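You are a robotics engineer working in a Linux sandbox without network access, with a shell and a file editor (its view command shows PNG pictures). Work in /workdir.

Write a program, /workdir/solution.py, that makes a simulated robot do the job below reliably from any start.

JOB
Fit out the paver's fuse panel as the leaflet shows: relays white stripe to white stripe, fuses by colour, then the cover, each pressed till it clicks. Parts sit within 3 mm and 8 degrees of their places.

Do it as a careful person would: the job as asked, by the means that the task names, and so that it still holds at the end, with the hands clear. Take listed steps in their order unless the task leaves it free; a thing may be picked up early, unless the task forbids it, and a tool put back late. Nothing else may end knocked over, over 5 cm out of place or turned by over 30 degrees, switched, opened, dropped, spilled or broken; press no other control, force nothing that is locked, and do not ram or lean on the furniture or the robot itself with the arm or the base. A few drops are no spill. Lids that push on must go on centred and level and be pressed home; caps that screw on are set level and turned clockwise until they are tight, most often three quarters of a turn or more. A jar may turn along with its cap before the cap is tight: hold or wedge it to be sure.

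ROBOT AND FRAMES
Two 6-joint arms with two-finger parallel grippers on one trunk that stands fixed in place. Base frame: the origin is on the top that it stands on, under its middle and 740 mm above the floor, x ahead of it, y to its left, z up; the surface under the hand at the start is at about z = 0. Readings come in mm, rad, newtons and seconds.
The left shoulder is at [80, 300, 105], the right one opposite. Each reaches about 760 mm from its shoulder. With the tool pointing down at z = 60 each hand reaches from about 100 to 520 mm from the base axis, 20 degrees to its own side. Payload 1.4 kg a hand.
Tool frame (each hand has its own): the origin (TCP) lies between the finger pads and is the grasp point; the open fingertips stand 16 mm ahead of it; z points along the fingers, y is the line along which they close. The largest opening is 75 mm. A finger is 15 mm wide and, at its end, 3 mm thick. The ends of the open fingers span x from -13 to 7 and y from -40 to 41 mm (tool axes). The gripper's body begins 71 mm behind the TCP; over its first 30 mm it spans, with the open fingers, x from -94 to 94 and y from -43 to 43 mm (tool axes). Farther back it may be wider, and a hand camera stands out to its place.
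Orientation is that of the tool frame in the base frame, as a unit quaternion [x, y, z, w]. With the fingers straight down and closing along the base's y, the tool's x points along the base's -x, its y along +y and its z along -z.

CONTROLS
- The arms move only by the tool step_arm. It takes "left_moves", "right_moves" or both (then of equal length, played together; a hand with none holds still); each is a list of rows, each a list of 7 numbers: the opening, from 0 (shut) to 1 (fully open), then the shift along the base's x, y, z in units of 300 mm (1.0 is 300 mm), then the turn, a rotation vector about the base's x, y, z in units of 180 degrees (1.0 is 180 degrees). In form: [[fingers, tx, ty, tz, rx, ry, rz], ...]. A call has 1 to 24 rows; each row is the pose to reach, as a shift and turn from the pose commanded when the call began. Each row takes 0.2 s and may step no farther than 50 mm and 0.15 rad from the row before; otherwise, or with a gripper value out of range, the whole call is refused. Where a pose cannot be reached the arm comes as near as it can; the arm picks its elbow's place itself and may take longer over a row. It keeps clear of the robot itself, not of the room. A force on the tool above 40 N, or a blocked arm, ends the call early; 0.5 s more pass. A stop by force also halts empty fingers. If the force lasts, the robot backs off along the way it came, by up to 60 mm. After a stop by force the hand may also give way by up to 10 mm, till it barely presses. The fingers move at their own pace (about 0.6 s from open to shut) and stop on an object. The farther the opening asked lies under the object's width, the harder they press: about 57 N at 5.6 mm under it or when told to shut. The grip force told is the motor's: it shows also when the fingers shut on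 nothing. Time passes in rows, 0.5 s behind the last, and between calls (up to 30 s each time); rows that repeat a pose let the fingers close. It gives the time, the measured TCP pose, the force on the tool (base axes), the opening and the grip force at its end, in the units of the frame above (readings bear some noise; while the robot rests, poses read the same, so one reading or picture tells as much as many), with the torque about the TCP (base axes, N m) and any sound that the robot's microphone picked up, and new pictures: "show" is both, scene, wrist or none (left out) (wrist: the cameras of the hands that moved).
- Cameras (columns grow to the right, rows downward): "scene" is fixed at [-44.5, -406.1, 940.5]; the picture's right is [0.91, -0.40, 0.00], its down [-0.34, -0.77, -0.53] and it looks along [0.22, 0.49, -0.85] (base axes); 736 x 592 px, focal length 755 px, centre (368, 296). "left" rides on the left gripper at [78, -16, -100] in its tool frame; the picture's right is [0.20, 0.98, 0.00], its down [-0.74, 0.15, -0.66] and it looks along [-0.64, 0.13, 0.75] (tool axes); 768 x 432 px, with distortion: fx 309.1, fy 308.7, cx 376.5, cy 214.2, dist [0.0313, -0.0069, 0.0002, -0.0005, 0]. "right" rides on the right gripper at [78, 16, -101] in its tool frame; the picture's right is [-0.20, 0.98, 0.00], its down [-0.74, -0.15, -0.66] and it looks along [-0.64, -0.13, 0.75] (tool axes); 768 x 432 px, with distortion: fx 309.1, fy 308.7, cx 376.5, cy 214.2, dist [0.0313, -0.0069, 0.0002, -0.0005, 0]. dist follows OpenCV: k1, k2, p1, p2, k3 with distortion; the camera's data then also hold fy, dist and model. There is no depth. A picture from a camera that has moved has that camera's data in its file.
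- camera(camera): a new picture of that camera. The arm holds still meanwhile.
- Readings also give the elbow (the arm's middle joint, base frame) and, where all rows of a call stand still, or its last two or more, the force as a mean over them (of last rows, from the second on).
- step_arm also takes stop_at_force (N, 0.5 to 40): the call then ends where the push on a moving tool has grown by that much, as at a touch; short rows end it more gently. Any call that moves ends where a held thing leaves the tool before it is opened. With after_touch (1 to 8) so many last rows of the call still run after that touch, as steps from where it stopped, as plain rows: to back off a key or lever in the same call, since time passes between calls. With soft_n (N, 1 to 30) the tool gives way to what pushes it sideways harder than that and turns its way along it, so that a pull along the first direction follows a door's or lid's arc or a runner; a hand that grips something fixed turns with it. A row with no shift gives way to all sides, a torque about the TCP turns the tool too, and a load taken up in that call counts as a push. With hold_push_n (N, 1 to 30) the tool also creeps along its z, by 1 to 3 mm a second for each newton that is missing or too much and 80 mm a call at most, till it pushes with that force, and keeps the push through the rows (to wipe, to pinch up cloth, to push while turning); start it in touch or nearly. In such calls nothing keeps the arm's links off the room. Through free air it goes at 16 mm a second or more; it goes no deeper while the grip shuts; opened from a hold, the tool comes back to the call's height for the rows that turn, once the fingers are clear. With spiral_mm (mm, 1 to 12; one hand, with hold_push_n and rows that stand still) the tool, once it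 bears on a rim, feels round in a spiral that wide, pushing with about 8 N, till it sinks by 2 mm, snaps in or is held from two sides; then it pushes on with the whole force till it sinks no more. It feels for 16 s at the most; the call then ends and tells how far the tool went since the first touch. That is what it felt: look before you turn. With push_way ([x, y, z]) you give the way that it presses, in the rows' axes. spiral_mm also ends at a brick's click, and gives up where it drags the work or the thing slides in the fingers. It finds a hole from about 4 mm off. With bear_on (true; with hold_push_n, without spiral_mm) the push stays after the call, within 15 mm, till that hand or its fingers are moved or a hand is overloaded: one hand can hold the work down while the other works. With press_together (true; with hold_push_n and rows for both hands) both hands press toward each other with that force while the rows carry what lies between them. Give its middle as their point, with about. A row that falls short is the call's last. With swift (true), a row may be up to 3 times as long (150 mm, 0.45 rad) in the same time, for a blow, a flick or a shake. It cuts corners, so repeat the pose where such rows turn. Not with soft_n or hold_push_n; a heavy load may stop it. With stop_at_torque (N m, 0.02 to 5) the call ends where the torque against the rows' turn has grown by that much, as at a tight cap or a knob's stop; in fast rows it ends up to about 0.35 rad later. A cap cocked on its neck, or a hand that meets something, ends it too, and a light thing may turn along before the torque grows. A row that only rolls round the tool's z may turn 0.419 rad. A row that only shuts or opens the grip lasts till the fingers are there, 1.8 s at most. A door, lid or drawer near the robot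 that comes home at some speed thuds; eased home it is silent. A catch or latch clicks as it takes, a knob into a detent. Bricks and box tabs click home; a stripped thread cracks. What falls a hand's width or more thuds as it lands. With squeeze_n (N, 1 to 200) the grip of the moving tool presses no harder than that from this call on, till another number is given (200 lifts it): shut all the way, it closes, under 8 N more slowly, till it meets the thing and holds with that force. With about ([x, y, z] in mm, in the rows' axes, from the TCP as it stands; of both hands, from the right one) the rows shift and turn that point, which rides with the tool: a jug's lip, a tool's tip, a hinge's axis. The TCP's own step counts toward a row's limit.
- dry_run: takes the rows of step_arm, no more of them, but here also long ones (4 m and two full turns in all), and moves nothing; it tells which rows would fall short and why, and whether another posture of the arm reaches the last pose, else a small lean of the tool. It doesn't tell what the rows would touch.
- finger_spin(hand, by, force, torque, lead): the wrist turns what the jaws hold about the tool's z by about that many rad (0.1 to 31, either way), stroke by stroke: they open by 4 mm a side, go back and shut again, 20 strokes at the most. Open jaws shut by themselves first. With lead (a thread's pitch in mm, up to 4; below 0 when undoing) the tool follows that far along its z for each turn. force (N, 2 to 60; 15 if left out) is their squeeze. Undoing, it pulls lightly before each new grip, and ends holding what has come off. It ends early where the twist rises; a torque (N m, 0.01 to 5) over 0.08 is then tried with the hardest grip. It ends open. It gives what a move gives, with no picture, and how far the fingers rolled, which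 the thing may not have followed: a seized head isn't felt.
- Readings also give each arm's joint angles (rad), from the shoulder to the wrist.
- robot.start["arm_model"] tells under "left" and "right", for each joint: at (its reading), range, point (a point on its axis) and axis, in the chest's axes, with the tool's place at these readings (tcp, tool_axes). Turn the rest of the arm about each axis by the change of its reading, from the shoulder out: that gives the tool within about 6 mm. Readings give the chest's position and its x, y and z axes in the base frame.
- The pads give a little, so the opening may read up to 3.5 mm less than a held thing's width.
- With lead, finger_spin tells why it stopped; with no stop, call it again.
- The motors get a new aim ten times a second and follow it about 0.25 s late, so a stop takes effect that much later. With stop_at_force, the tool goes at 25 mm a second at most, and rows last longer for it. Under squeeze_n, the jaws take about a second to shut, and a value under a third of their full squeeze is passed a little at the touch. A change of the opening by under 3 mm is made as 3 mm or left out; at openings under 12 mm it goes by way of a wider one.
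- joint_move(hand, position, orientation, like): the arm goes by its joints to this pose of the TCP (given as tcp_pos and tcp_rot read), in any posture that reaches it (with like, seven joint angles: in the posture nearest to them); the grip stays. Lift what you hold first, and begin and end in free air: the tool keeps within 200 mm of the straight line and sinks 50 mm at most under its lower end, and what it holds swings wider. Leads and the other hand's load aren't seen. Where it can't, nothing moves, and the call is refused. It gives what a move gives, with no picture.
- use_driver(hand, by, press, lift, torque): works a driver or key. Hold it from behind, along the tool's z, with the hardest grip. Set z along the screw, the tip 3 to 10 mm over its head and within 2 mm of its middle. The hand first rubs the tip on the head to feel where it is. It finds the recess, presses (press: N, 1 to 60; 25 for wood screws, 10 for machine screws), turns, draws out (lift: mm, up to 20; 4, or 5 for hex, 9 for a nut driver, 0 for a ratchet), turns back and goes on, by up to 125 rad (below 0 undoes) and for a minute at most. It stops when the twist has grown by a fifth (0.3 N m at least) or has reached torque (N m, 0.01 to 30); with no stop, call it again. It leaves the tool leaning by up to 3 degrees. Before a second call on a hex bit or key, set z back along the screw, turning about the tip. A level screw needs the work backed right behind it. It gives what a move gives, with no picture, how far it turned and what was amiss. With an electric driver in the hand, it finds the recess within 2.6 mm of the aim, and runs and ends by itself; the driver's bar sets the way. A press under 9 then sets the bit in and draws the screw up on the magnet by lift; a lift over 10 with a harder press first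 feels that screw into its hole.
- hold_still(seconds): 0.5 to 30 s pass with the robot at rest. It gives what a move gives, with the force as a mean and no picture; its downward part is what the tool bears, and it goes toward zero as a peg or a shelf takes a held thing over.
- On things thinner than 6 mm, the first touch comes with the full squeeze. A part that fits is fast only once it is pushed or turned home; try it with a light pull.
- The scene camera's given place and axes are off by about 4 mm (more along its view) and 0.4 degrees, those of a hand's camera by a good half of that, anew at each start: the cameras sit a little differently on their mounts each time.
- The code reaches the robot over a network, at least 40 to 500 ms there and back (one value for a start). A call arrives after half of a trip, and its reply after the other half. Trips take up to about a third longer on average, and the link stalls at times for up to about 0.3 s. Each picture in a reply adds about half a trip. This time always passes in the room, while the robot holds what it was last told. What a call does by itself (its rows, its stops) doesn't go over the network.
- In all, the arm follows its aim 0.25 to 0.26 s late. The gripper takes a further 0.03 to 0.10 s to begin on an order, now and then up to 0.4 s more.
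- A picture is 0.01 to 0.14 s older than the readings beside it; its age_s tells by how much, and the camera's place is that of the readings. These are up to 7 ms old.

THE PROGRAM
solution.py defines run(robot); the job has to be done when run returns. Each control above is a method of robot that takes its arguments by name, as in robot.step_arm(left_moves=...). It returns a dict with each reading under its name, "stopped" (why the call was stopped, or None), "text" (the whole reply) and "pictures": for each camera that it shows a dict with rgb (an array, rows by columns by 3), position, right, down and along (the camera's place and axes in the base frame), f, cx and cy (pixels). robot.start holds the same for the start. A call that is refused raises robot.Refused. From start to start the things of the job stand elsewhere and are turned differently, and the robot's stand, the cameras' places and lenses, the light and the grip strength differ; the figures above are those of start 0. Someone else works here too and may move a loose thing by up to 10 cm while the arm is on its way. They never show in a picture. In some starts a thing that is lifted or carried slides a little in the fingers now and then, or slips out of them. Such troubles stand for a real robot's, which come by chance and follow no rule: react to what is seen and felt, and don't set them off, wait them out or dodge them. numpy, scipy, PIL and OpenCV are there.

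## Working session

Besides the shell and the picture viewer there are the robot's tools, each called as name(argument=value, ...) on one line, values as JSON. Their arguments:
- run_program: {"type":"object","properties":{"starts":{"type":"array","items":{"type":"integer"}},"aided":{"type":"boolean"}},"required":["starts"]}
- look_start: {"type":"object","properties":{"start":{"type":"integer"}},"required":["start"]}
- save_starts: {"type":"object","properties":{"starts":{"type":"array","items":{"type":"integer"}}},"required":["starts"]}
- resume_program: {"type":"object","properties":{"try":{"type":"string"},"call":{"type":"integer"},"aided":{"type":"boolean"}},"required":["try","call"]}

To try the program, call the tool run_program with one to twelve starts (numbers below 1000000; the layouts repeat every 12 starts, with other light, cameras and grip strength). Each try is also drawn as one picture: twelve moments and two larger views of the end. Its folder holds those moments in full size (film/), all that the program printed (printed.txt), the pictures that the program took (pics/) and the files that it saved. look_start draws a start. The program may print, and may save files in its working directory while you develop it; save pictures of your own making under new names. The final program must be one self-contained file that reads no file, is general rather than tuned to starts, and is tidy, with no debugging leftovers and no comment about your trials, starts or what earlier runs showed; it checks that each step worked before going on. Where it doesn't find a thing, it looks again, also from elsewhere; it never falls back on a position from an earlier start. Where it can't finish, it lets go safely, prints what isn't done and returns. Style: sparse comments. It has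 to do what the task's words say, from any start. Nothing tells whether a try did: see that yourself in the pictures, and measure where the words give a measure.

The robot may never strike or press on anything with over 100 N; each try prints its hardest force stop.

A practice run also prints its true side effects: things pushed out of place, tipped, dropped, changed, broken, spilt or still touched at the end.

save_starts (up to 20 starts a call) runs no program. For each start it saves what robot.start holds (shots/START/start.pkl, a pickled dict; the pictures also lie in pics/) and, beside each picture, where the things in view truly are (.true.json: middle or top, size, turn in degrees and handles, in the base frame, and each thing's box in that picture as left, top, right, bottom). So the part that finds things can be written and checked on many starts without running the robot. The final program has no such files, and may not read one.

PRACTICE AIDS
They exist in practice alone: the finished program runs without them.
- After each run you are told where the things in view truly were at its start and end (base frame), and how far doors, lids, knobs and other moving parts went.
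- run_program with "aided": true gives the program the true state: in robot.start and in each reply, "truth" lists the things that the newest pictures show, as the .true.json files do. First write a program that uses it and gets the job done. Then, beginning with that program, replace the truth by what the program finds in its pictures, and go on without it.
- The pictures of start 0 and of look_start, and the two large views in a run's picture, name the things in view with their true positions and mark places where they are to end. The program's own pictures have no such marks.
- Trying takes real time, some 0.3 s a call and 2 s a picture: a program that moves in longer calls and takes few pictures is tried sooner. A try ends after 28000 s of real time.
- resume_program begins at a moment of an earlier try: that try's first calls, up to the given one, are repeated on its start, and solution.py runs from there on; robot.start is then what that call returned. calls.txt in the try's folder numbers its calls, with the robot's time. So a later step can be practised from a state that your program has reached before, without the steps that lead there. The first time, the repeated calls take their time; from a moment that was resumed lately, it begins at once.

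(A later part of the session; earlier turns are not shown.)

```bash
cd /workdir; cat src/i_plan.py src/d_room.py
```

```text
# ---------------------------------------------------------------- planning
# A part goes to its place through grips; between two grips it is set down where the next one is easy.

PAD = np.array([-1., 0., 10.])
FINGERTIPS = np.array([-1.5, 0., 16.])
PINCH = np.array([-2., 0., 11.7])
BULK = np.array([(-94., 0., -71., 0.), (0., 0., -63., 0.), (78., 0., -100., 22.)])
HOVER = 45.
STAGE_COST = 1.5
DRAG, DRAG_COST = 55., 2.2
GRIP_POINTS = {FUSE: [(0, 0, -3), (0, 0, -11), (0, 0, -18)], RELAY: [(0, 0, -9), (0, 0, -14)],
               COVER: [(0, 0, -14), (0, 45, -14), (0, -45, -14)]}
LEAN_LIMIT = {FUSE: 36., RELAY: 22., COVER: 10.}
USUAL_STAGES = {FUSE: 1, RELAY: 2, COVER: 1}
PIVOT_LEAN = 14.
PIVOT_GAP = 6.

Grip = collections.namedtuple('Grip', 'cost tool held span')
Step = collections.namedtuple('Step', 'cost kind arm tool goal', defaults=(None,) * 4)
NO_WAY = Step(np.inf)


def span(shape, held):
    """The width of a held part between the fingers."""
    return (shape.hi - shape.foot)[np.abs(held[1, :3]).argmax()]


def lean(held):
    """How far a held part's pins point from along the fingers towards the camera."""
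    return heading(-held[[2, 0], 2])


def grip_on(shape, pose, axis, way, pitch, point, skew=0., roll=0.):
    """The grip that closes along one of a part's axes on one of its points; its tool pose is in the part's frame."""
    closing = way * pose[:3, axis]
    T = frame(rz(heading(closing) - 90 + skew) @ rx(roll * (90 - angle(closing, UP)))) @ tool((0, 0, 0), 0, pitch)
    T = shift(*apply(pose, point)) @ T @ shift(*-PAD)
    T[2, 3] += max(0., .8 - apply(T, corners((-9, -24, 16), (6, 24, 16)))[:, 2].min())
    held = inv(T) @ pose
    R = rotation(np.cross(way * held[:3, axis], (0, 1, 0))) @ held[:3, :3]
    cost = (abs(pitch) / (40 if shape is FUSE else 150) + angle(way * pose[:3, axis], T[:3, 1]) / 15
            + (0, shape is FUSE, 2)[axis] + min(norm(np.subtract(point, GRIP_POINTS[shape][0])) / 40, .4))
    held = frame(R, apply(held, point) * (1, 0, 1) - R @ point)
    if (Room([box(held, shape.foot, shape.hi)]).distances(BULK[:, :3]) - BULK[:, 3]).min() < 6:
        cost = np.inf
    return Grip(cost, inv(pose) @ T, held, span(shape, held))


def shallowness(shape, pose, T, width):
    """The cost of catching a flat fuse by its upper rim only, or aslant, which makes it roll over in the fingers."""
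    if shape is not FUSE or abs(pose[2, 1]) < .35:
        return 0.
    tips = apply(inv(pose) @ T, grid((-8, 5), (-width / 2, width / 2), 16))
    aslant = ramp(abs(pose[2, 1]), .992, .975) * (abs(T[:3, 1] @ pose[:3, 0]) > .7)
    return 2.5 * ramp((-np.sign(pose[2, 1]) * tips[..., 1]).max(0).min(), 2.5, -1.5) + 1.7 * aslant


def closing_axes(shape, pose):
    return [axis for axis in range(3) if abs(pose[2, axis]) < .6 and (shape.hi - shape.foot)[axis] < 65]


def plain_grips(shape, pose):
    for axis, way, pitch in itertools.product(closing_axes(shape, pose), (1, -1), (0, 15, -15, 30, -30, 45, -40)):
        for point in GRIP_POINTS[shape] if axis < 2 else [(0, 0, shape.bottom / 2)]:
            yield grip_on(shape, pose, axis, way, pitch, point)


def odd_grips(shape, pose, rng):
    """A random choice of grips, for a part in a tight spot."""
    for axis, way, _ in itertools.product(closing_axes(shape, pose), (1, -1), range(150)):
        point = shape.middle + np.maximum(shape.half - 3.7, 0) * rng.uniform(-1, 1, 3) * (.6, .6, 1)
        point[axis] = (shape.hi + shape.foot)[axis] / 2
        yield grip_on(shape, pose, axis, way, rng.uniform(-42, 45), point, rng.normal(0, 7), rng.uniform())


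def pivot_point(held):
    """Where a fuse turns between the pads, and how far that is from its tips."""
    depth = apply(inv(held), (.5, 0, 12.5))[2]
    return apply(held, (0, 0, depth)), depth - FUSE.bottom


def pivot_path(held, y):
    """Tool poses that stand a fuse up by its tips against the far side of the block."""
    point, length = pivot_point(held)
    pitch, path = np.clip(lean(held) - 42, 0, 55), []
    for s in np.linspace(0, 1, 19):
        tips, tilt = np.array([29.7 - 2 * s, y, 23 + 4.5 * s]), (lean(held) - pitch) * ramp(s, .6, 0)
        path.append(tool(tips + length * ry(tilt) @ UP, 0, pitch * ramp(s, 1, .25)) @ shift(*-point))
    return path


def pivoted(held):
    """The fuse creeps outward as it swings, so that its head all but stays in place."""
    point = (held[:3, 3] + PINCH) / 2
    return shift(*point) @ frame(ry(PIVOT_LEAN - lean(held))) @ shift(*-point) @ held


class Plan:
    """Finds the next step of the easiest way to bring one part to its place."""

    def __init__(self, bench, part):
        self.arms, self.part, self.shape = bench.arms, part, part.shape
        self.rooms = {arm: Room(bench.boxes(part) + arm_boxes(other, other.home, 65.)[:1])
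                      for arm, other in zip(self.arms, self.arms[::-1])}
        self.rng = np.random.default_rng(len(part.failures))
        spots = grid(np.arange(-290, 71, 30), np.arange(-440, 441, 30), 6).reshape(-1, 3)
        self.clutter = Room(bench.boxes(part)[1:])
        self.spots = spots[self.clutter.distances(spots).min(0) > 42]
        self.memory = {}

    def strain(self, arm, T, width, hover=HOVER):
        """How awkward a pose of the tool is; infinite where it cannot be taken."""
        q = arm.solve(T)
        above = None if q is None else arm.solve(raised(T, hover))
        if above is None:
            return np.inf
        gaps = self.rooms[arm].gaps(arm, q, width)
        own = min(gaps[-1], arm.leeway(above, width))
        bulk = (apply(T, BULK[:, :3])[:, 2] - BULK[:, 3]).min()
        if min(gaps.min(), own - 3, bulk - 4) < .3:
            return np.inf
        ends = min(np.minimum(a - arm.limits[:, 0], arm.limits[:, 1] - a).min() for a in (q, above))
        failures = sum(norm(gap(T, F) * (1, 1, 1, 60, 60, 60)) < 14 for who, F in self.part.failures if who is arm)
        return (1.2 * ramp(gaps[1:-1].min(), 9, 0) ** 2 + 2.5 * ramp(own, 24, 3) ** 2 + ramp(bulk, 14, 4)
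                + .6 * ramp(ends, 12, 3) + .8 * ramp(q[2], 60, 28) + abs(q[4] - 90) / 250 + 1.2 * failures)

    def reach(self, arm, pose, grip):
        """The cost of taking a grip, with the tool's pose and the opening for it."""
        best, leaning = (np.inf, None, None), self.shape is FUSE and .35 < abs(pose[2, 1]) < .85
        away, rises = (np.sign(pose[2, 1]) * pose[:3, 1], (0., 3., 5., 7.)) if leaning else (UP, (0., 1.5, 3.2))
        if grip.cost < np.inf and arm.solve(pose @ grip.tool) is not None:
            for rise, spare in itertools.product(rises, (17., 10., 5.)):
                T, width = shift(*rise * away) @ pose @ grip.tool, min(grip.span + spare, 75.)
                toll = rise / 6 + (17 - spare) / 25 + shallowness(self.shape, pose, T, grip.span)
                if toll < best[0]:
                    best = min(best, (toll + self.strain(arm, T, width), T, width), key=first)
        return best

    def insertion(self, arm, held):
        best = NO_WAY
        for seat in self.part.seats:
            T = seat @ inv(held)
            slant = angle(T[:3, 2], -UP) / LEAN_LIMIT[self.shape]
            if slant < 1 and norm(apply(inv(held), PAD)[:2]) < 20:
                cost = self.strain(arm, T, span(self.shape, held) + 7) + .8 * ramp(slant, .6, 1)
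                best = min(best, Step(cost, 'insert', arm, T, seat), key=first)
        return best

    def pivot(self, arm, held):
        best = NO_WAY
        if self.shape is FUSE and abs(held[1, 0]) > .9 and 30 < lean(held) < 125 and pivot_point(held)[1] > 25:
            for y in range(-100, 101, 25):
                path = pivot_path(held, y)
                start = shift(PIVOT_GAP) @ path[0]
                cost = max(self.strain(arm, start, 29), *(self.strain(arm, T, 29, 0) for T in path[6::6]))
                cost += abs(y - self.part.seats[0][1, 3]) / 2000 + ramp(lean(held), 95, 125)
                best = min(best, Step(cost, 'pivot', arm, start, y), key=first)
            best = best._replace(cost=best.cost + .3 + self.insertion(arm, pivoted(held)).cost)
        return best

    def regrips(self, rest, stages):
        """The grips that lead on from a resting part, the most promising first."""
        key = (rest.round(2).tobytes(), stages)
        if key not in self.memory:
            grips = [grip for grip in plain_grips(self.shape, resting(self.shape, rest, 0, 0)) if grip.cost < 1]
            options = [(grip.cost + self.from_hand(arm, grip.held, stages).cost, arm, grip)
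                       for grip in grips for arm in self.arms]
            self.memory[key] = sorted((o for o in options if o[0] < np.inf), key=first)[:8]
        return self.memory[key]

    def staging(self, arm, held, stages, choice):
        rests = [R for R in RESTS[self.shape] if angle((R @ held[:3, :3].T)[:, 2], -UP) < 56
                 and abs((R @ held[:3, :3].T)[2, 1]) < .2 and self.regrips(R, stages - 1)]
        best, found = NO_WAY, 0
        for _ in range(200 * choice if rests and len(self.spots) else 0):
            rest, spot = rests[self.rng.integers(len(rests))], self.spots[self.rng.integers(len(self.spots))]
            pose = resting(self.shape, rz(self.rng.uniform(0, 360)) @ rest, *spot[:2])
            T = raised(pose @ inv(held), 2)
            cost = STAGE_COST + norm(spot) / 900 + self.strain(arm, T, min(span(self.shape, held) + 16, 75))
            if cost == np.inf or self.clutter.distances(apply(pose, self.shape.hull)).min() < 14:
                continue
            onward = np.inf
            for later, taker, grip in self.regrips(rest, stages - 1):
                if later < onward:
                    onward = min(onward, later + self.strain(taker, pose @ grip.tool, min(grip.span + 20, 75)))
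            found += onward < np.inf
            best = min(best, Step(cost + onward, 'set_down', arm, T, pose), key=first)
            if found == choice:
                break
        return best

    def from_hand(self, arm, held, stages, choice=4):
        key = (arm.name, (held.round(2) + 0.).tobytes(), stages, choice)
        if key not in self.memory:
            if stages == 0:
                steps = [self.insertion(arm, held), self.pivot(arm, held)]
            else:
                steps = [self.from_hand(arm, held, stages - 1, choice)]
                if steps[0].cost > STAGE_COST * stages + .5:
                    steps.append(self.staging(arm, held, stages, choice))
            self.memory[key] = min(steps, key=first)
        return self.memory[key]

    def anywhere(self, arm):
        """Puts a held part on the table, whatever may be done with it next."""
        best, shape, held = NO_WAY, self.shape, self.part.held
        ends = np.vstack([apply(held, shape.hull), corners((-9, -30, 16), (6, 30, 16))])
        for _ in range(300 if len(self.spots) else 0):
            T = tool(self.spots[self.rng.integers(len(self.spots))], *self.rng.uniform((0, -40), (360, 45)))
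            T = raised(T, 1.5 - apply(T, ends)[:, 2].min())
            pose = T @ held
            if self.clutter.distances(apply(pose, shape.hull)).min() > 14:
                tumble = apart(shape, pose, nearest_rest(shape, pose))
                cost = self.strain(arm, T, min(arm.width + 16, 75)) + tumble / 10 + norm(T[:2, 3]) / 900
                best = min(best, Step(cost, 'set_down', arm, T, pose), key=first)
        return best

    def takings(self, pose, grips):
        options = []
        for grip, arm in itertools.product(grips, self.arms):
            cost, T, width = self.reach(arm, pose, grip)
            if cost < np.inf:
                held = shift(*(inv(T) @ pose @ grip.tool)[:3, 3] * (1, 0, 1)) @ grip.held
                options.append((grip.cost + cost, arm, grip._replace(tool=inv(pose) @ T, held=held), width))
        return sorted(options, key=first)

    def outlets(self, pose):
        """The ways along which a part can slide over the table, with the cost of gripping it there."""
        hull, middle, found = apply(pose, self.shape.hull), apply(pose, self.shape.middle), []
        for way in (rz(yaw) @ (DRAG, 0, 0) for yaw in range(0, 360, 15)):
            room = [self.clutter.distances(hull + share * way).min() for share in np.linspace(0, 1, 8)]
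            if min(room) > min(room[0] - 1, 5) and norm(middle + way) < max(norm(middle) + 10, 250):
                moved = shift(*way) @ pose
                found += [(option[0], way) for option in self.takings(moved, plain_grips(self.shape, moved))[:1]]
        return sorted(found, key=first)

    def dragging(self, pose, limit):
        """Shut fingertips on top of a part that is hard to grip where it lies, to draw it into the open."""
        shape, best = self.shape, Step(limit)
        heights = apply(pose, shape.hull)[:, 2]
        lies = shape is not COVER and heights.min() < 3 and heights.max() < (24 if shape is FUSE else 32)
        outlets = self.outlets(pose) if lies else []
        for arm in self.arms if outlets and outlets[0][0] < limit else ():
            kept = None
            for k in range(4000):
                draw = self.rng.uniform(-1, 1, 6) if k < 3600 or kept is None else self.rng.normal(kept, .08)
                x, y, _ = apply(pose, shape.middle + .4 * shape.half * np.clip(draw[:3], -1, 1))
                lowest = FINGERTIPS + (6.5 * np.sign(draw[4]), 0, 0)
                T = tool((x, y, heights.max()), *draw[3:] * (180, 45, 35)) @ shift(*-lowest)
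                cost = self.strain(arm, T, 0) + angle(T[:3, 2], -UP) / 100
                for later, way in itertools.takewhile(lambda outlet: cost + outlet[0] < best.cost, outlets):
                    if all(self.strain(arm, shift(*share * way) @ T, 0) < cost + 1.5 for share in (1, .6, .3)):
                        best, kept = Step(cost + later, 'drag', arm, T, (inv(pose) @ T, way)), draw
        return best

    def shoving(self, pose):
        """Shut fingertips beside a part that is of no use as it lies, to push it over or into the open."""
        hull, middle, best = apply(pose, self.shape.hull), apply(pose, self.shape.middle), NO_WAY
        height = max(apply(pose, corners(self.shape.lo, self.shape.hi))[:, 2].max() - 3, 8)
        for arm in self.arms * 600:
            course, yaw, pitch = self.rng.uniform((0, 0, -25), (360, 360, 25))
            way = rz(course)[:, 0]
            back = ((middle - hull) @ way).max() + 22
            T = tool((*(middle - back * way)[:2], height), yaw, pitch) @ shift(*-FINGERTIPS)
            cost = (3 * ramp(self.clutter.distances(hull + 28 * way).min(), 15, -5) + abs(pitch) / 50
                    + 6 * (1 - abs(way @ pose[:3, 1])) * (self.shape is FUSE))
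            way = way * (back + 12)
            if cost < best.cost:
                cost += max(self.strain(arm, shift(*share * way) @ raised(T, -5), 0) for share in (0, .3, .6, 1))
                best = min(best, Step(cost, 'drag', arm, T, (inv(pose) @ T, way)), key=first)
        return best

    def from_table(self, pose):
        options = self.takings(pose, plain_grips(self.shape, pose))
        if not options or options[0][0] > 2:
            options = sorted(options + self.takings(pose, odd_grips(self.shape, pose, self.rng))[:12], key=first)
        easiest = options[0][0] if options else np.inf
        in_vain = sum(norm(point - self.part.middle()) < 12 for point in self.part.dragged_from)
        toll = DRAG_COST * (1 + in_vain)
        if easiest > toll:
            step = self.shoving(pose) if in_vain % 2 else self.dragging(pose, easiest - toll)
            if step.kind:
                return step
        best = NO_WAY
        for stages in range(4):
            if stages <= USUAL_STAGES[self.shape] or best is NO_WAY:
                for cost, arm, grip, width in options[:60]:
                    if cost + STAGE_COST * stages + .5 * (stages > 0) < best.cost:
                        cost += self.from_hand(arm, grip.held, stages).cost
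                        best = min(best, Step(cost, 'take', arm, pose @ grip.tool, (grip, width)), key=first)
        return best

    def next_step(self, arm):
        """The next step for the part, which `arm` holds if it is given."""
        if arm is None:
            pose, low = self.part.pose, self.part.middle()[2] < 20
            step = NO_WAY if self.shape is FUSE and low and abs(pose[2, 1]) < .5 else self.from_table(pose)
            planted = pose[2, 2] > .9 and not low
            return step if step.kind or planted or self.shape is COVER else self.shoving(pose)
        for stages in (USUAL_STAGES[self.shape], 3):
            step = self.from_hand(arm, self.part.held, stages, 25)
            if step.kind:
                return step
        return self.anywhere(arm)


# ---------------------------------------------------------------- keeping clear

def box(T, lo, hi, radius=0.):
    lo, hi = np.array(lo, float), np.array(hi, float)
    return inv(T @ shift(*(lo + hi) / 2)), (hi - lo) / 2, radius


def rod(a, b, radius):
    along = unit(b - a)
    across = unit(np.cross(along, (.6, .7, .39)))
    return box(frame(np.c_[across, np.cross(along, across), along], a), (0, 0, 0), (0, 0, norm(b - a)), radius)


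def pierces(a, b, half):
    """Whether the lines from a to b pass through a box round the origin."""
    way = b - a
    way = np.where(np.abs(way) < 1e-6, 1e-6, way)
    middle, spread = -a / way, half / np.abs(way)
    return np.maximum((middle - spread).max(-1), 0) < np.minimum((middle + spread).min(-1), 1)


class Room:
    """Obstacles as boxes with rounded edges."""

    def __init__(self, boxes):
        self.boxes = list(boxes)
        self.T, self.half, self.radius = (np.array(column) for column in zip(*self.boxes))

    def local(self, points):
        return points @ self.T[:, :3, :3].transpose(0, 2, 1) + self.T[:, None, :3, 3]

    def distances(self, points):
        """From each box to each point; below zero inside."""
        out = np.abs(self.local(points)) - self.half[:, None]
        x, y, z = out[..., 0], out[..., 1], out[..., 2]
        outside = np.sqrt(np.maximum(x, 0) ** 2 + np.maximum(y, 0) ** 2 + np.maximum(z, 0) ** 2)
        return outside + np.minimum(np.maximum(np.maximum(x, y), z), 0) - self.radius[:, None]

    def gaps(self, arm, q, width, load=np.zeros((0, 3))):
        """How near the arm and its load come to each box, and last to the robot's own body."""
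        T, places, axes = chain(q + arm.slack(q), arm.side)
        balls = hand_balls(round(width), arm.side)
        motor = places[4] + 62 * arm.side * axes[4]
        links = np.vstack([np.linspace(places[2], places[3], 6), (places[3] + places[4]) / 2, motor])
        points = apply(arm.base(), np.vstack([apply(T, balls[:, :3]), links, apply(T, load)]))
        radii = np.r_[balls[:, 3], np.full(len(links), 48.), np.zeros(len(load))]
        return np.r_[(self.distances(points) - radii).min(1), arm.leeway(q, width)]

    def hides(self, eye, points):
        half = (self.half + self.radius[:, None])[:, None]
        return pierces(self.local(eye[None]), self.local(points), half).any(0)


@functools.lru_cache(None)
def hand_balls(width, side):
    """Balls that outline a hand in its tool's frame: middles and radii."""
    balls = []
    for z in (16, 10, 3, -6, -18, -32, -46, -62):
        back, thick = -9 - .92 * (16 - z), min(3 + .28 * (16 - z), 23)
        balls += [(x, s * (width / 2 + y), z, 0) for x in np.linspace(back, 6, 3 + (16 - z) // 14)
                  for y in (0, thick) for s in (1, -1)]
    balls += [(x, y, -84, 18) for x in (-78, -44, -11) for y in (-46, -15, 15, 46)]
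    balls += [(x, -16 * side * x / 78, -100, r) for x, r in ((25, 14), (50, 14), (78, 22))]
    balls += [(-44, 0, z, 38) for z in (-125, -150, -175)]
    return np.array(balls)


def arm_boxes(arm, q=None, radius=45.):
    q = arm.q if q is None else q
    T, places, _ = chain(q, arm.side)
    joints = apply(arm.base(), np.vstack([places[1:5], apply(T, (-44, 0, -80))]))
    return [rod(a, b, radius) for a, b in zip(joints, joints[1:])] + [box(arm.pose(q), (-94, -62, -120), (98, 62, 16))]


def robot_boxes(stand):
    boxes = [box(stand, (0, 0, -50), (0, 0, 40), 52.), box(stand, (-150, -8, 0), (0, 8, 900), 18.)]
    boxes += [box(stand, (60, y, 0), (60, y, 100), 46.) for y in (300, -300)]
    return boxes + [box(stand, (20, y - 102, -5), (100, y + 102, 4)) for y in (300, -300)]


def robot_bounds(stand):
    """The room round its trunk and feet that the robot keeps its hands out of."""
    return ([box(stand, (0, 0, -50), (0, 0, 66), 52.)]
            + [box(stand, (60, y, 0), (60, y, 100), 61.) for y in (300, -300)]
            + [box(stand, (31.5, y - 111.5, -50), (88.5, y + 111.5, 56)) for y in (300, -300)])


GUARDED = Room(robot_bounds(ORIGIN))


def route(arm, goal, room, margin):
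    """Joint angles that lead to the goal clear of the room, or None."""
    lever = np.array([8., 8., 6., 5., 5., 3.])
    width = arm.widest()
    load = apply(arm.part.held, arm.part.shape.hull) if arm.part else np.zeros((0, 3))
    ends = [room.gaps(arm, q, width, load) for q in (arm.q, goal)]
    margin = np.minimum(margin, np.minimum(*ends) - 1.5)

    def leg(a, b):
        path = np.linspace(a, b, math.ceil(norm((b - a) * lever) / 30) + 2)[1:]
        order = np.argsort((np.arange(len(path)) * .618 + .5) % 1)
        return list(path) if all((room.gaps(arm, path[k], width, load) > margin).all() for k in order) else None

    lifts = sorted(itertools.product((0, 6, 14, 28, 45), (0, 8, 18, 35)), key=sum)
    detours = [np.array([0, -a, -b, (a + b) / 2, 0, 0]) for a, b in lifts]
    for detour in detours + list(np.random.default_rng(0).normal(0, 22, (80, 6))):
        for shares in ((.5,), (.05, .95)):
            stops = [np.clip(arm.q + share * (goal - arm.q) + detour, arm.limits[:, 0] + 3, arm.limits[:, 1] - 3)
                     for share in shares]
            path = []
            for a, b in zip([arm.q] + stops, stops + [goal]):
                part = leg(a, b)
                if part is None:
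                    break
                path += part
            else:
                return path
    return None
```

```bash
cd /workdir; cat src/h_find.py src/g_bench.py
```

```text
# ---------------------------------------------------------------- finding things

CHART_X, CHART_Y = np.arange(-520., 270., 4.), np.arange(-640., 640., 4.)
LEVELS = (4., 14., 26., 40.)


class Finder(Bench):
    """Finds the rack, the leaflet and the parts in the pictures."""

    def screens(self, view):
        return Room(PANEL[:3] + self.fixtures + robot_boxes(self.stand) + view.screens)

    def clarity(self, view, points):
        """How well each point shows in a view; zero where it is hidden."""
        eye = view.pose[:3, 3]
        shown = ((points - eye) @ view.pose[:3, 2] > 40) & view.sees(view.project(points))
        shown[shown] = ~self.screens(view).hides(eye, points[shown])
        return shown * (250 / norm(eye - points, axis=1)) ** 2 * np.maximum(unit(eye - points)[:, 2], 0)

    def witnesses(self, points, count):
        """The views that show some points best, from different sides."""
        sights, chosen = [view.pose[:3, 3] - points.mean(0) for view in self.views], []
        values = np.array([self.clarity(view, points) for view in self.views])
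        values = values.mean(1) * (values > 0).mean(1)
        while len(chosen) < count and values.max() > .02:
            k = int(values.argmax())
            chosen.append(self.views[k])
            values *= [min(1., angle(sight, sights[k]) / 25) ** 2 for sight in sights]
        return chosen

    def chart(self, paints, levels):
        """Per paint and level, a map of how well the views agree that the paint is there."""
        cells = np.array([grid(CHART_X, CHART_Y, z) for z in levels])
        total, maps = np.full(cells.shape[:3], .03), {paint: np.zeros(cells.shape[:3]) for paint in paints}
        for view in self.views:
            pixels, masks = view.project(cells), paint_masks(view)
            weight = view.sees(pixels) * 1.
            weight[weight > 0] = np.sqrt(self.clarity(view, cells[weight > 0]))
            total += weight
            for paint in paints:
                maps[paint] += weight * view.sample(pixels, masks[paint]().astype(np.float32))
        return {paint: (maps[paint] / total).astype(np.float32) for paint in paints}

    def find_bar(self, shape, colour, patches):
        """A long flat thing on the table, from a pattern of (paint, weight, half width, from, to) on its top."""
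        top, yaws = -shape.lo[2], range(0, 180, 6)
        maps = self.chart({patch[0] for patch in patches}, [top])
        offsets, cells = grid(*[np.arange(-160., 161., 4.)] * 2, 0), grid(CHART_X, CHART_Y, top)
        match = np.zeros((len(yaws), *cells.shape[:2]))
        for layer, yaw in zip(match, yaws):
            x, y, _ = np.abs(np.moveaxis(offsets @ rz(yaw), -1, 0))
            for paint, weight, half, near, far in patches:
                kernel = ((x < half) & (y >= near) & (y < far)).astype(np.float32)
                layer += weight * cv2.filter2D(maps[paint][0], -1, kernel / kernel.sum())
        match[:, apply(inv(self.stand), cells)[..., 0] < -30] = -1
        best = (.3, None)
        for _ in range(6):
            k, i, j = np.unravel_index(match.argmax(), match.shape)
            match[:, norm(cells - cells[i, j], axis=2) < 50] = -1
            pose = frame(rz(yaws[k]), cells[i, j])
            views = self.witnesses(apply(pose, corners(shape.lo, shape.hi) * (1, 1, 0)), 5)
            if views and best[0] < .55:
                evidence = [Evidence(view, shape, colour, apply(pose, shape.middle), 30) for view in views]
                fits = [refine(evidence, pose @ shift(0, y), (4, 4, 0, 0, 0, 2), (3., 1.5, .5)) for y in (-12, 0, 12)]
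                pose = max(fits, key=second)[0]
                say('bar', colour, pose[:3, 3], heading(pose[:, 0]), np.array(quality(evidence, pose)), len(views))
                best = max(best, (quality(evidence, pose)[0] * (1 - .25 * (len(views) == 1)), pose), key=first)
        return best[1]

    def find_fixtures(self):
        """Puts the true leaflet and rack in the place of the room that was kept free for them."""
        seeds = np.array([frame(rz(yaw), (x, y, 0)) @ frame(ry(-60))
                          for x in range(50, 230, 15) for y in range(-300, 300, 20) for yaw in range(-35, 36, 7)])
        board = grid(np.arange(100, 201, 50), np.arange(-300, 201, 100), 60).reshape(-1, 3)
        evidence = [Evidence(view, LEAFLET, 'pale', board.mean(0), 300) for view in self.witnesses(board, 6)]
        if evidence:
            pose = max((refine(evidence, seed, (8, 12, 0, 0, 0, 4), (8., 4., 2., 1.))
                        for seed in best_seeds(evidence, seeds, 3, 10.)), key=second)[0]
            say('leaflet', pose[:3, 3], heading(pose[:, 0]), np.array(quality(evidence, pose)))
            if quality(evidence, pose)[0] > .2:
                self.fixtures.append(box(pose, (0, -214, -160), (308, 214, 0), 3.))
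                self.fixtures.append(box(pose @ frame(ry(60)), (0, -214, 0), (200, 214, 6), 3.))
                self.unseen.pop()
        pose = self.find_bar(RACK, 'pale', [('pale', 2, 20, 0, 118), ('pale', -2, 40, 0, 150)])
        if pose is not None:
            self.fixtures += [box(pose, RACK.lo, RACK.hi), box(pose, (-21, -138, -18), (21, 138, -13)),
                              box(pose, (-6, -133, -18), (6, 133, -8))]

    def judge(self, part, point):
        """Fits a part near a point; gives its merit and its pose."""
        views = self.witnesses(point + corners((-10, -10, 2), (10, 10, 8)), 4)
        if not views:
            return 0., ORIGIN
        evidence = [Evidence(view, part.shape, part.colour, point) for view in views]
        pose = fit_loose(evidence, point)
        outline, filled, _ = quality(evidence, pose)
        say('  fit', part.name, apply(pose, part.shape.middle), pose[:3, 2], len(views), float(outline), float(filled))
        odd = apart(part.shape, pose, nearest_rest(part.shape, pose)) > 1
        return outline * min(1., filled / .6) * (1 - .15 * odd) * (1 - .25 * (len(views) == 1)), pose

    def candidates(self, part, maps, taken):
        """Points where the views agree on a part's colour, the likeliest first."""
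        size, power = (3, 1) if part.shape is FUSE else (5, 4 if part.colour == 'grey' else 2)
        likely = np.array([(cv2.blur(level, (size,) * 2) - 1.2 * cv2.blur(level, (3 * size + 6,) * 2)) * (1 - z / 120)
                           for level, z in zip(maps[part.colour] ** power, LEVELS)])
        if part.shape is RELAY:
            likely *= .3 + .7 * ramp(cv2.dilate(cv2.blur(maps['brass'][1], (2, 2)), np.ones((13, 13))), .05, .3)
        k, i, j = np.nonzero(likely > .04)
        points = np.c_[CHART_X[i], CHART_Y[j], np.array(LEVELS)[k]]
        values = likely[k, i, j] * ramp(taken.distances(points).min(0), -4, 3 if part.shape is FUSE else 12)
        if part.near is not None:
            values *= 1 + 4 * ramp(norm((points - part.near)[:, :2], axis=1), 120, 30)
        while values.max(initial=0) > .04:
            point = points[values.argmax()]
            say('  try', part.name, point, float(values.max()))
            values[norm((points - point)[:, :2], axis=1) < 22] = 0
            yield point

    def find_small(self, parts):
        maps, fits = self.chart({'brass'} | {part.colour for part in parts}, LEVELS), {}
        for part in parts:
            shape, best = part.shape, (.33, None)
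            others = PANEL + robot_boxes(self.stand) + self.part_boxes()
            taken = Room(others + self.fixtures)
            solids = Room([TABLE, *others, *((T, half, 0.) for T, half, _ in self.fixtures)])
            for point in itertools.islice(self.candidates(part, maps, taken), 24):
                key = (part.name, *point)
                merit, pose = fits[key] = fits.get(key) or self.judge(part, point)
                floats = solids.distances(apply(pose, shape.hull)).min() > 6
                if solids.distances(apply(pose, shape.middle)[None]).min() > .6 * shape.half.min():
                    best = max(best, (merit * (1 - .3 * floats), pose), key=first)
                if best[0] > .5:
                    break
            part.place(best[1])

    def find(self, parts):
        for part in parts:
            if part.shape is COVER:
                part.pose = self.find_bar(COVER, 'dark', [('yellow', 1, 20, 82, 112), ('dark', .5, 26, 0, 76)])
        small = [part for part in parts if part.shape is not COVER]
        if small:
            self.find_small(sorted(small, key=lambda part: part.shape is RELAY))


# ---------------------------------------------------------------- looking round

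TABLE = box(ORIGIN, (-3000, -3000, -500), (3000, 3000, 0))
PANEL = [box(ORIGIN, (-55, -165, -9), (55, 165, 10)), box(ORIGIN, (-29.5, -126.5, 0), (29.5, 126.5, 28)),
         box(ORIGIN, (-26, -122.5, 0), (26, 122.5, BLOCK_TOP)), box(ORIGIN, (-7, -144, 0), (7, 144, 31))]
BACK_OF_BENCH = [box(ORIGIN, (275, -1500, 0), (1500, 1500, 215)), box(ORIGIN, (412, -1500, 0), (1500, 1500, 1500))]
CLUTTER = box(ORIGIN, (-3000, -3000, 0), (3000, 3000, 45))
LEAFLET_ROOM = box(shift(55) @ frame(ry(25)), (0, -420, -50), (300, 260, 310))


class Bench:
    """What is known of the work place, and the ways to learn more."""

    def __init__(self, robot):
        self.robot = robot
        self.arms = [Arm(robot, 'left'), Arm(robot, 'right')]
        self.stand = np.eye(4)
        self.fixtures, self.unseen = [], [LEAFLET_ROOM]
        self.parts, self.views = [], []
        self.rng = np.random.default_rng(1)

    def part_boxes(self, without=None):
        return [box(part.pose, part.shape.foot, part.shape.hi + .3)
                for part in self.parts if part is not without and part.pose is not None]

    def boxes(self, without=None):
        fixed = [TABLE, *PANEL, *BACK_OF_BENCH, *self.fixtures, *self.unseen]
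        return fixed + robot_boxes(self.stand) + robot_bounds(self.stand) + self.part_boxes(without)

    def other(self, arm):
        return self.arms[arm is self.arms[0]]

    def room(self, arm):
        return Room([*self.boxes(), CLUTTER, *arm_boxes(self.other(arm))])

    def go(self, arm, q, margin, **options):
        if arm.lost:
            arm.reset()
        for share in (1, 3, .3):
            path = route(arm, q, self.room(arm), share * margin)
            with contextlib.suppress(Barred):
                if path:
                    return arm.send(arm.lead(path), wary=True, **options)
        raise Barred('there is no clear way')

    def park(self, arm):
        if np.abs(arm.q - arm.home).max() > 5:
            self.go(arm, arm.home, 15., hold=0)

    def travel(self, arm, q, margin=15., **options):
        if q is None:
            raise Trouble('out of reach')
        self.park(self.other(arm))
        try:
            self.go(arm, q, margin, **options)
        except Barred:
            self.park(arm)
            self.go(arm, q, margin, **options)

    def look(self, arm):
        """Takes a picture, and lets the panel in it improve the arm's calibration."""
        view = arm.view()
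        view.screens = arm_boxes(self.other(arm))
        F = arm.predict(view.q)[1]
        F = F[:3] + np.cross(F[3:].T, -view.pose[:3, 3]).T
        reach = 2.5 * np.sqrt(np.trace(F @ arm.doubt @ F.T))
        held = [box(arm.pose() @ arm.part.held, arm.part.shape.foot, arm.part.shape.hi, 2.)] if arm.part else []
        fitted = Room([TABLE, *held, *self.part_boxes()])
        usable = view.sees(view.project(MARKS[:, :3])) & ~fitted.hides(view.pose[:3, 3], MARKS[:, :3])
        if reach > 25:
            panel = find_panel(view, self.stand)
            if panel is not None:
                view.pose, reach, usable = inv(panel) @ view.pose, 8., np.ones(len(MARKS), bool)
        sighting = sight_panel(view, usable, reach) if reach <= 25 and usable.sum() >= 8 else None
        if sighting is not None:
            say('sight', arm.name, 'reach', reach, gap(sighting[0] @ inv(arm.eye()), arm.pose(view.q)) * [1, 1, 1, 57, 57, 57])
            sighted, info = sighting
            weight = np.linalg.solve(np.eye(6) + info * np.repeat([.3, .0012], 3) ** 2, info)
            arm.sightings.append((view.q, sighted, weight))
            arm.calibrate()
        view.pose = arm.predict(view.q)[0]
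        note(pose=view.pose, q=view.q)
        return view

    def locate_panel(self):
        """Draws both hands in and finds the panel, which is the frame for all that follows."""
        views = [View(self.robot.start['pictures']['scene'])]
        for arm in self.arms:
            views.append(arm.view())
            arm.reset()
            arm.opening = 0.
        for turn in (0, -30, -55, -10):
            for arm in self.arms:
                arm.send(arm.lead([arm.posture(turn, 200, 205, 12)]), hold=2)
            for attempt in range(2):
                panel = next((T for T in (find_panel(view, self.stand) for view in views) if T is not None), None)
                if panel is not None:
                    self.stand = self.arms[0].stand = self.arms[1].stand = inv(panel)
                    return self.choose_homes()
                views = [arm.view() for arm in self.arms] if attempt == 0 else []
        raise Trouble('the panel is nowhere to be seen')

    def choose_homes(self):
        room = Room(self.boxes())
        for arm in self.arms:
            homes = [arm.posture(65, out, height, 17) for out, height in ((290, 220), (240, 270), (190, 280))]
            homes = np.clip(homes, arm.limits[:, 0] + 3, arm.limits[:, 1] - 3)
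            arm.home = max(homes, key=lambda q: min(room.gaps(arm, q, 40).min(), 40))

    def lookouts(self, arm, count, targets, distance, margin):
        """Safe joint angles that put one of the targets in the clear part of the hand's picture."""
        room, found = self.room(arm), []
        for _ in range(60 * count):
            target = targets[self.rng.integers(len(targets))]
            swing = heading(target - apply(arm.base(), (60, 300 * arm.side, 0)))
            yaw, pitch, roll, right, down, far = self.rng.uniform(
                (-115, -25, -25, -.6, -.5, distance[0]), (115, 35, 25, .6, -.25, distance[1]))
            seen_at = apply(arm.eye(), far * unit(np.array([right, down, 1])))
            q = arm.solve(tool(target, swing + yaw, pitch, roll) @ shift(*-seen_at), 6.)
            if q is not None and room.gaps(arm, q, 40).min() > margin:
                found.append(q)
                if len(found) == count:
                    break
        return found

    def cells(self):
        """Places on the table within reach of a hand."""
        cells = grid(np.arange(-500, 200, 25), np.arange(-600, 601, 25), 12).reshape(-1, 3)
        x, y, _ = apply(inv(self.stand), cells).T
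        inside = (x > -40) & (np.abs(y) < 520) & (np.hypot(x - 60, np.abs(y) - 300) < 620)
        return cells[inside & (Room(robot_boxes(self.stand)).distances(cells).min(0) > 0)]

    def coverage(self, arm, qs, cells):
        """How well each cell shows from each set of joint angles."""
        view = arm.blinkered(self.robot.start['pictures'][arm.name], 0, 12)
        screens = Room(PANEL[:3] + robot_boxes(self.stand) + arm_boxes(self.other(arm)))
        for q in qs:
            view.pose = arm.pose(q) @ arm.eye()
            rays = view.pose[:3, 3] - cells
            shown = view.sees(view.project(cells)) & ~screens.hides(view.pose[:3, 3], cells)
            yield shown * np.minimum(1, (350 / norm(rays, axis=1)) ** 2 * (unit(rays)[:, 2] / .7) ** 2)

    def explore(self, arm, cells, need):
        """Takes pictures till the arm is calibrated and the cells on its side have been seen."""
        self.park(self.other(arm))
        own = apply(inv(self.stand), cells)[:, 1] * arm.side > -40
        qs = self.lookouts(arm, 120, cells[own], (240, 380), 30) if own.any() else []
        if len(arm.sightings) < 9:
            qs += self.lookouts(arm, 80, MARKS[:18, :3], (200, 330), 30)
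        shown = list(self.coverage(arm, qs, np.vstack([MARKS[:, :3], cells])))
        noise = np.diag(np.repeat([.5, .002], 3) ** 2)

        def gain(k):
            marks, table = shown[k][:len(MARKS)], shown[k][len(MARKS):]
            value = 15 * np.minimum(table, need)[own].sum() / max(own.sum(), 1)
            if len(arm.sightings) < 9 and (marks > .6).sum() >= 16:
                F = arm.predict(qs[k])[1]
                value += 1 + .3 * np.linalg.slogdet(np.linalg.solve(noise, F @ arm.doubt @ F.T + noise))[1]
                value += marks.sum() * (not arm.sightings)
            return value

        for _ in range(min(24, len(qs))):
            gains = np.array([gain(k) for k in range(len(qs))])
            if gains.max() < .45:
                break
            k = int(np.argmax(gains * (1 - norm(np.array(qs) - arm.q, axis=1) / 500)))
            q, table = qs.pop(k), shown.pop(k)[len(MARKS):]
            with contextlib.suppress(Trouble):
                self.travel(arm, q, 25, hold=3, show='wrist')
                self.views.append(self.look(arm))
                need -= np.minimum(table, need)

    def survey(self):
        cells = self.cells()
        need = np.full(len(cells), 2.)
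        for arm in self.arms[::-1]:
            self.explore(arm, cells, need)
            if len(arm.sightings) < 5:
                raise Trouble('the panel shows too badly to calibrate the arms on')
        say('views', len(self.views), 'uncovered', int((need > 1).sum()), 'of', len(cells))
        true = np.array([arm.pose(arm.start)[:3, 3] for arm in self.arms])
        read = np.array([chain(arm.start, arm.side)[0][:3, 3] for arm in self.arms])
        R = rz(heading(true[0] - true[1]) - heading(read[0] - read[1]))
        self.stand = frame(R, (true.mean(0) - R @ read.mean(0)) * (1, 1, 0))
        for view in self.views:
            view.pose = view.arm.predict(view.q)[0]

    def close_up(self, point, distance):
        """Adds a picture of a point, from another side than the other views."""
        best, screens = [], Room(PANEL[:3] + robot_boxes(self.stand))
        for arm in self.arms:
            for q in self.lookouts(arm, 40, [point], (distance, distance + 90), 18):
                eye = (arm.pose(q) @ arm.eye())[:3, 3]
                if not screens.hides(eye, point[None] + 4 * UP)[0]:
                    novelty = min([60.] + [angle(eye - point, view.pose[:3, 3] - point) for view in self.views])
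                    busy = np.abs(self.other(arm).q - self.other(arm).home).max() > 5
                    value = (novelty - norm(eye - point) / 4 - abs(angle(eye - point, UP) - 30) / 1.5
                             - norm(q - arm.q) / 12 - 20 * busy)
                    best.append((value, arm, q))
        if not best:
            raise Trouble('no place to look from')
        _, arm, q = max(best, key=first)
        self.travel(arm, q, hold=3, show='wrist')
        self.views.append(self.look(arm))
```

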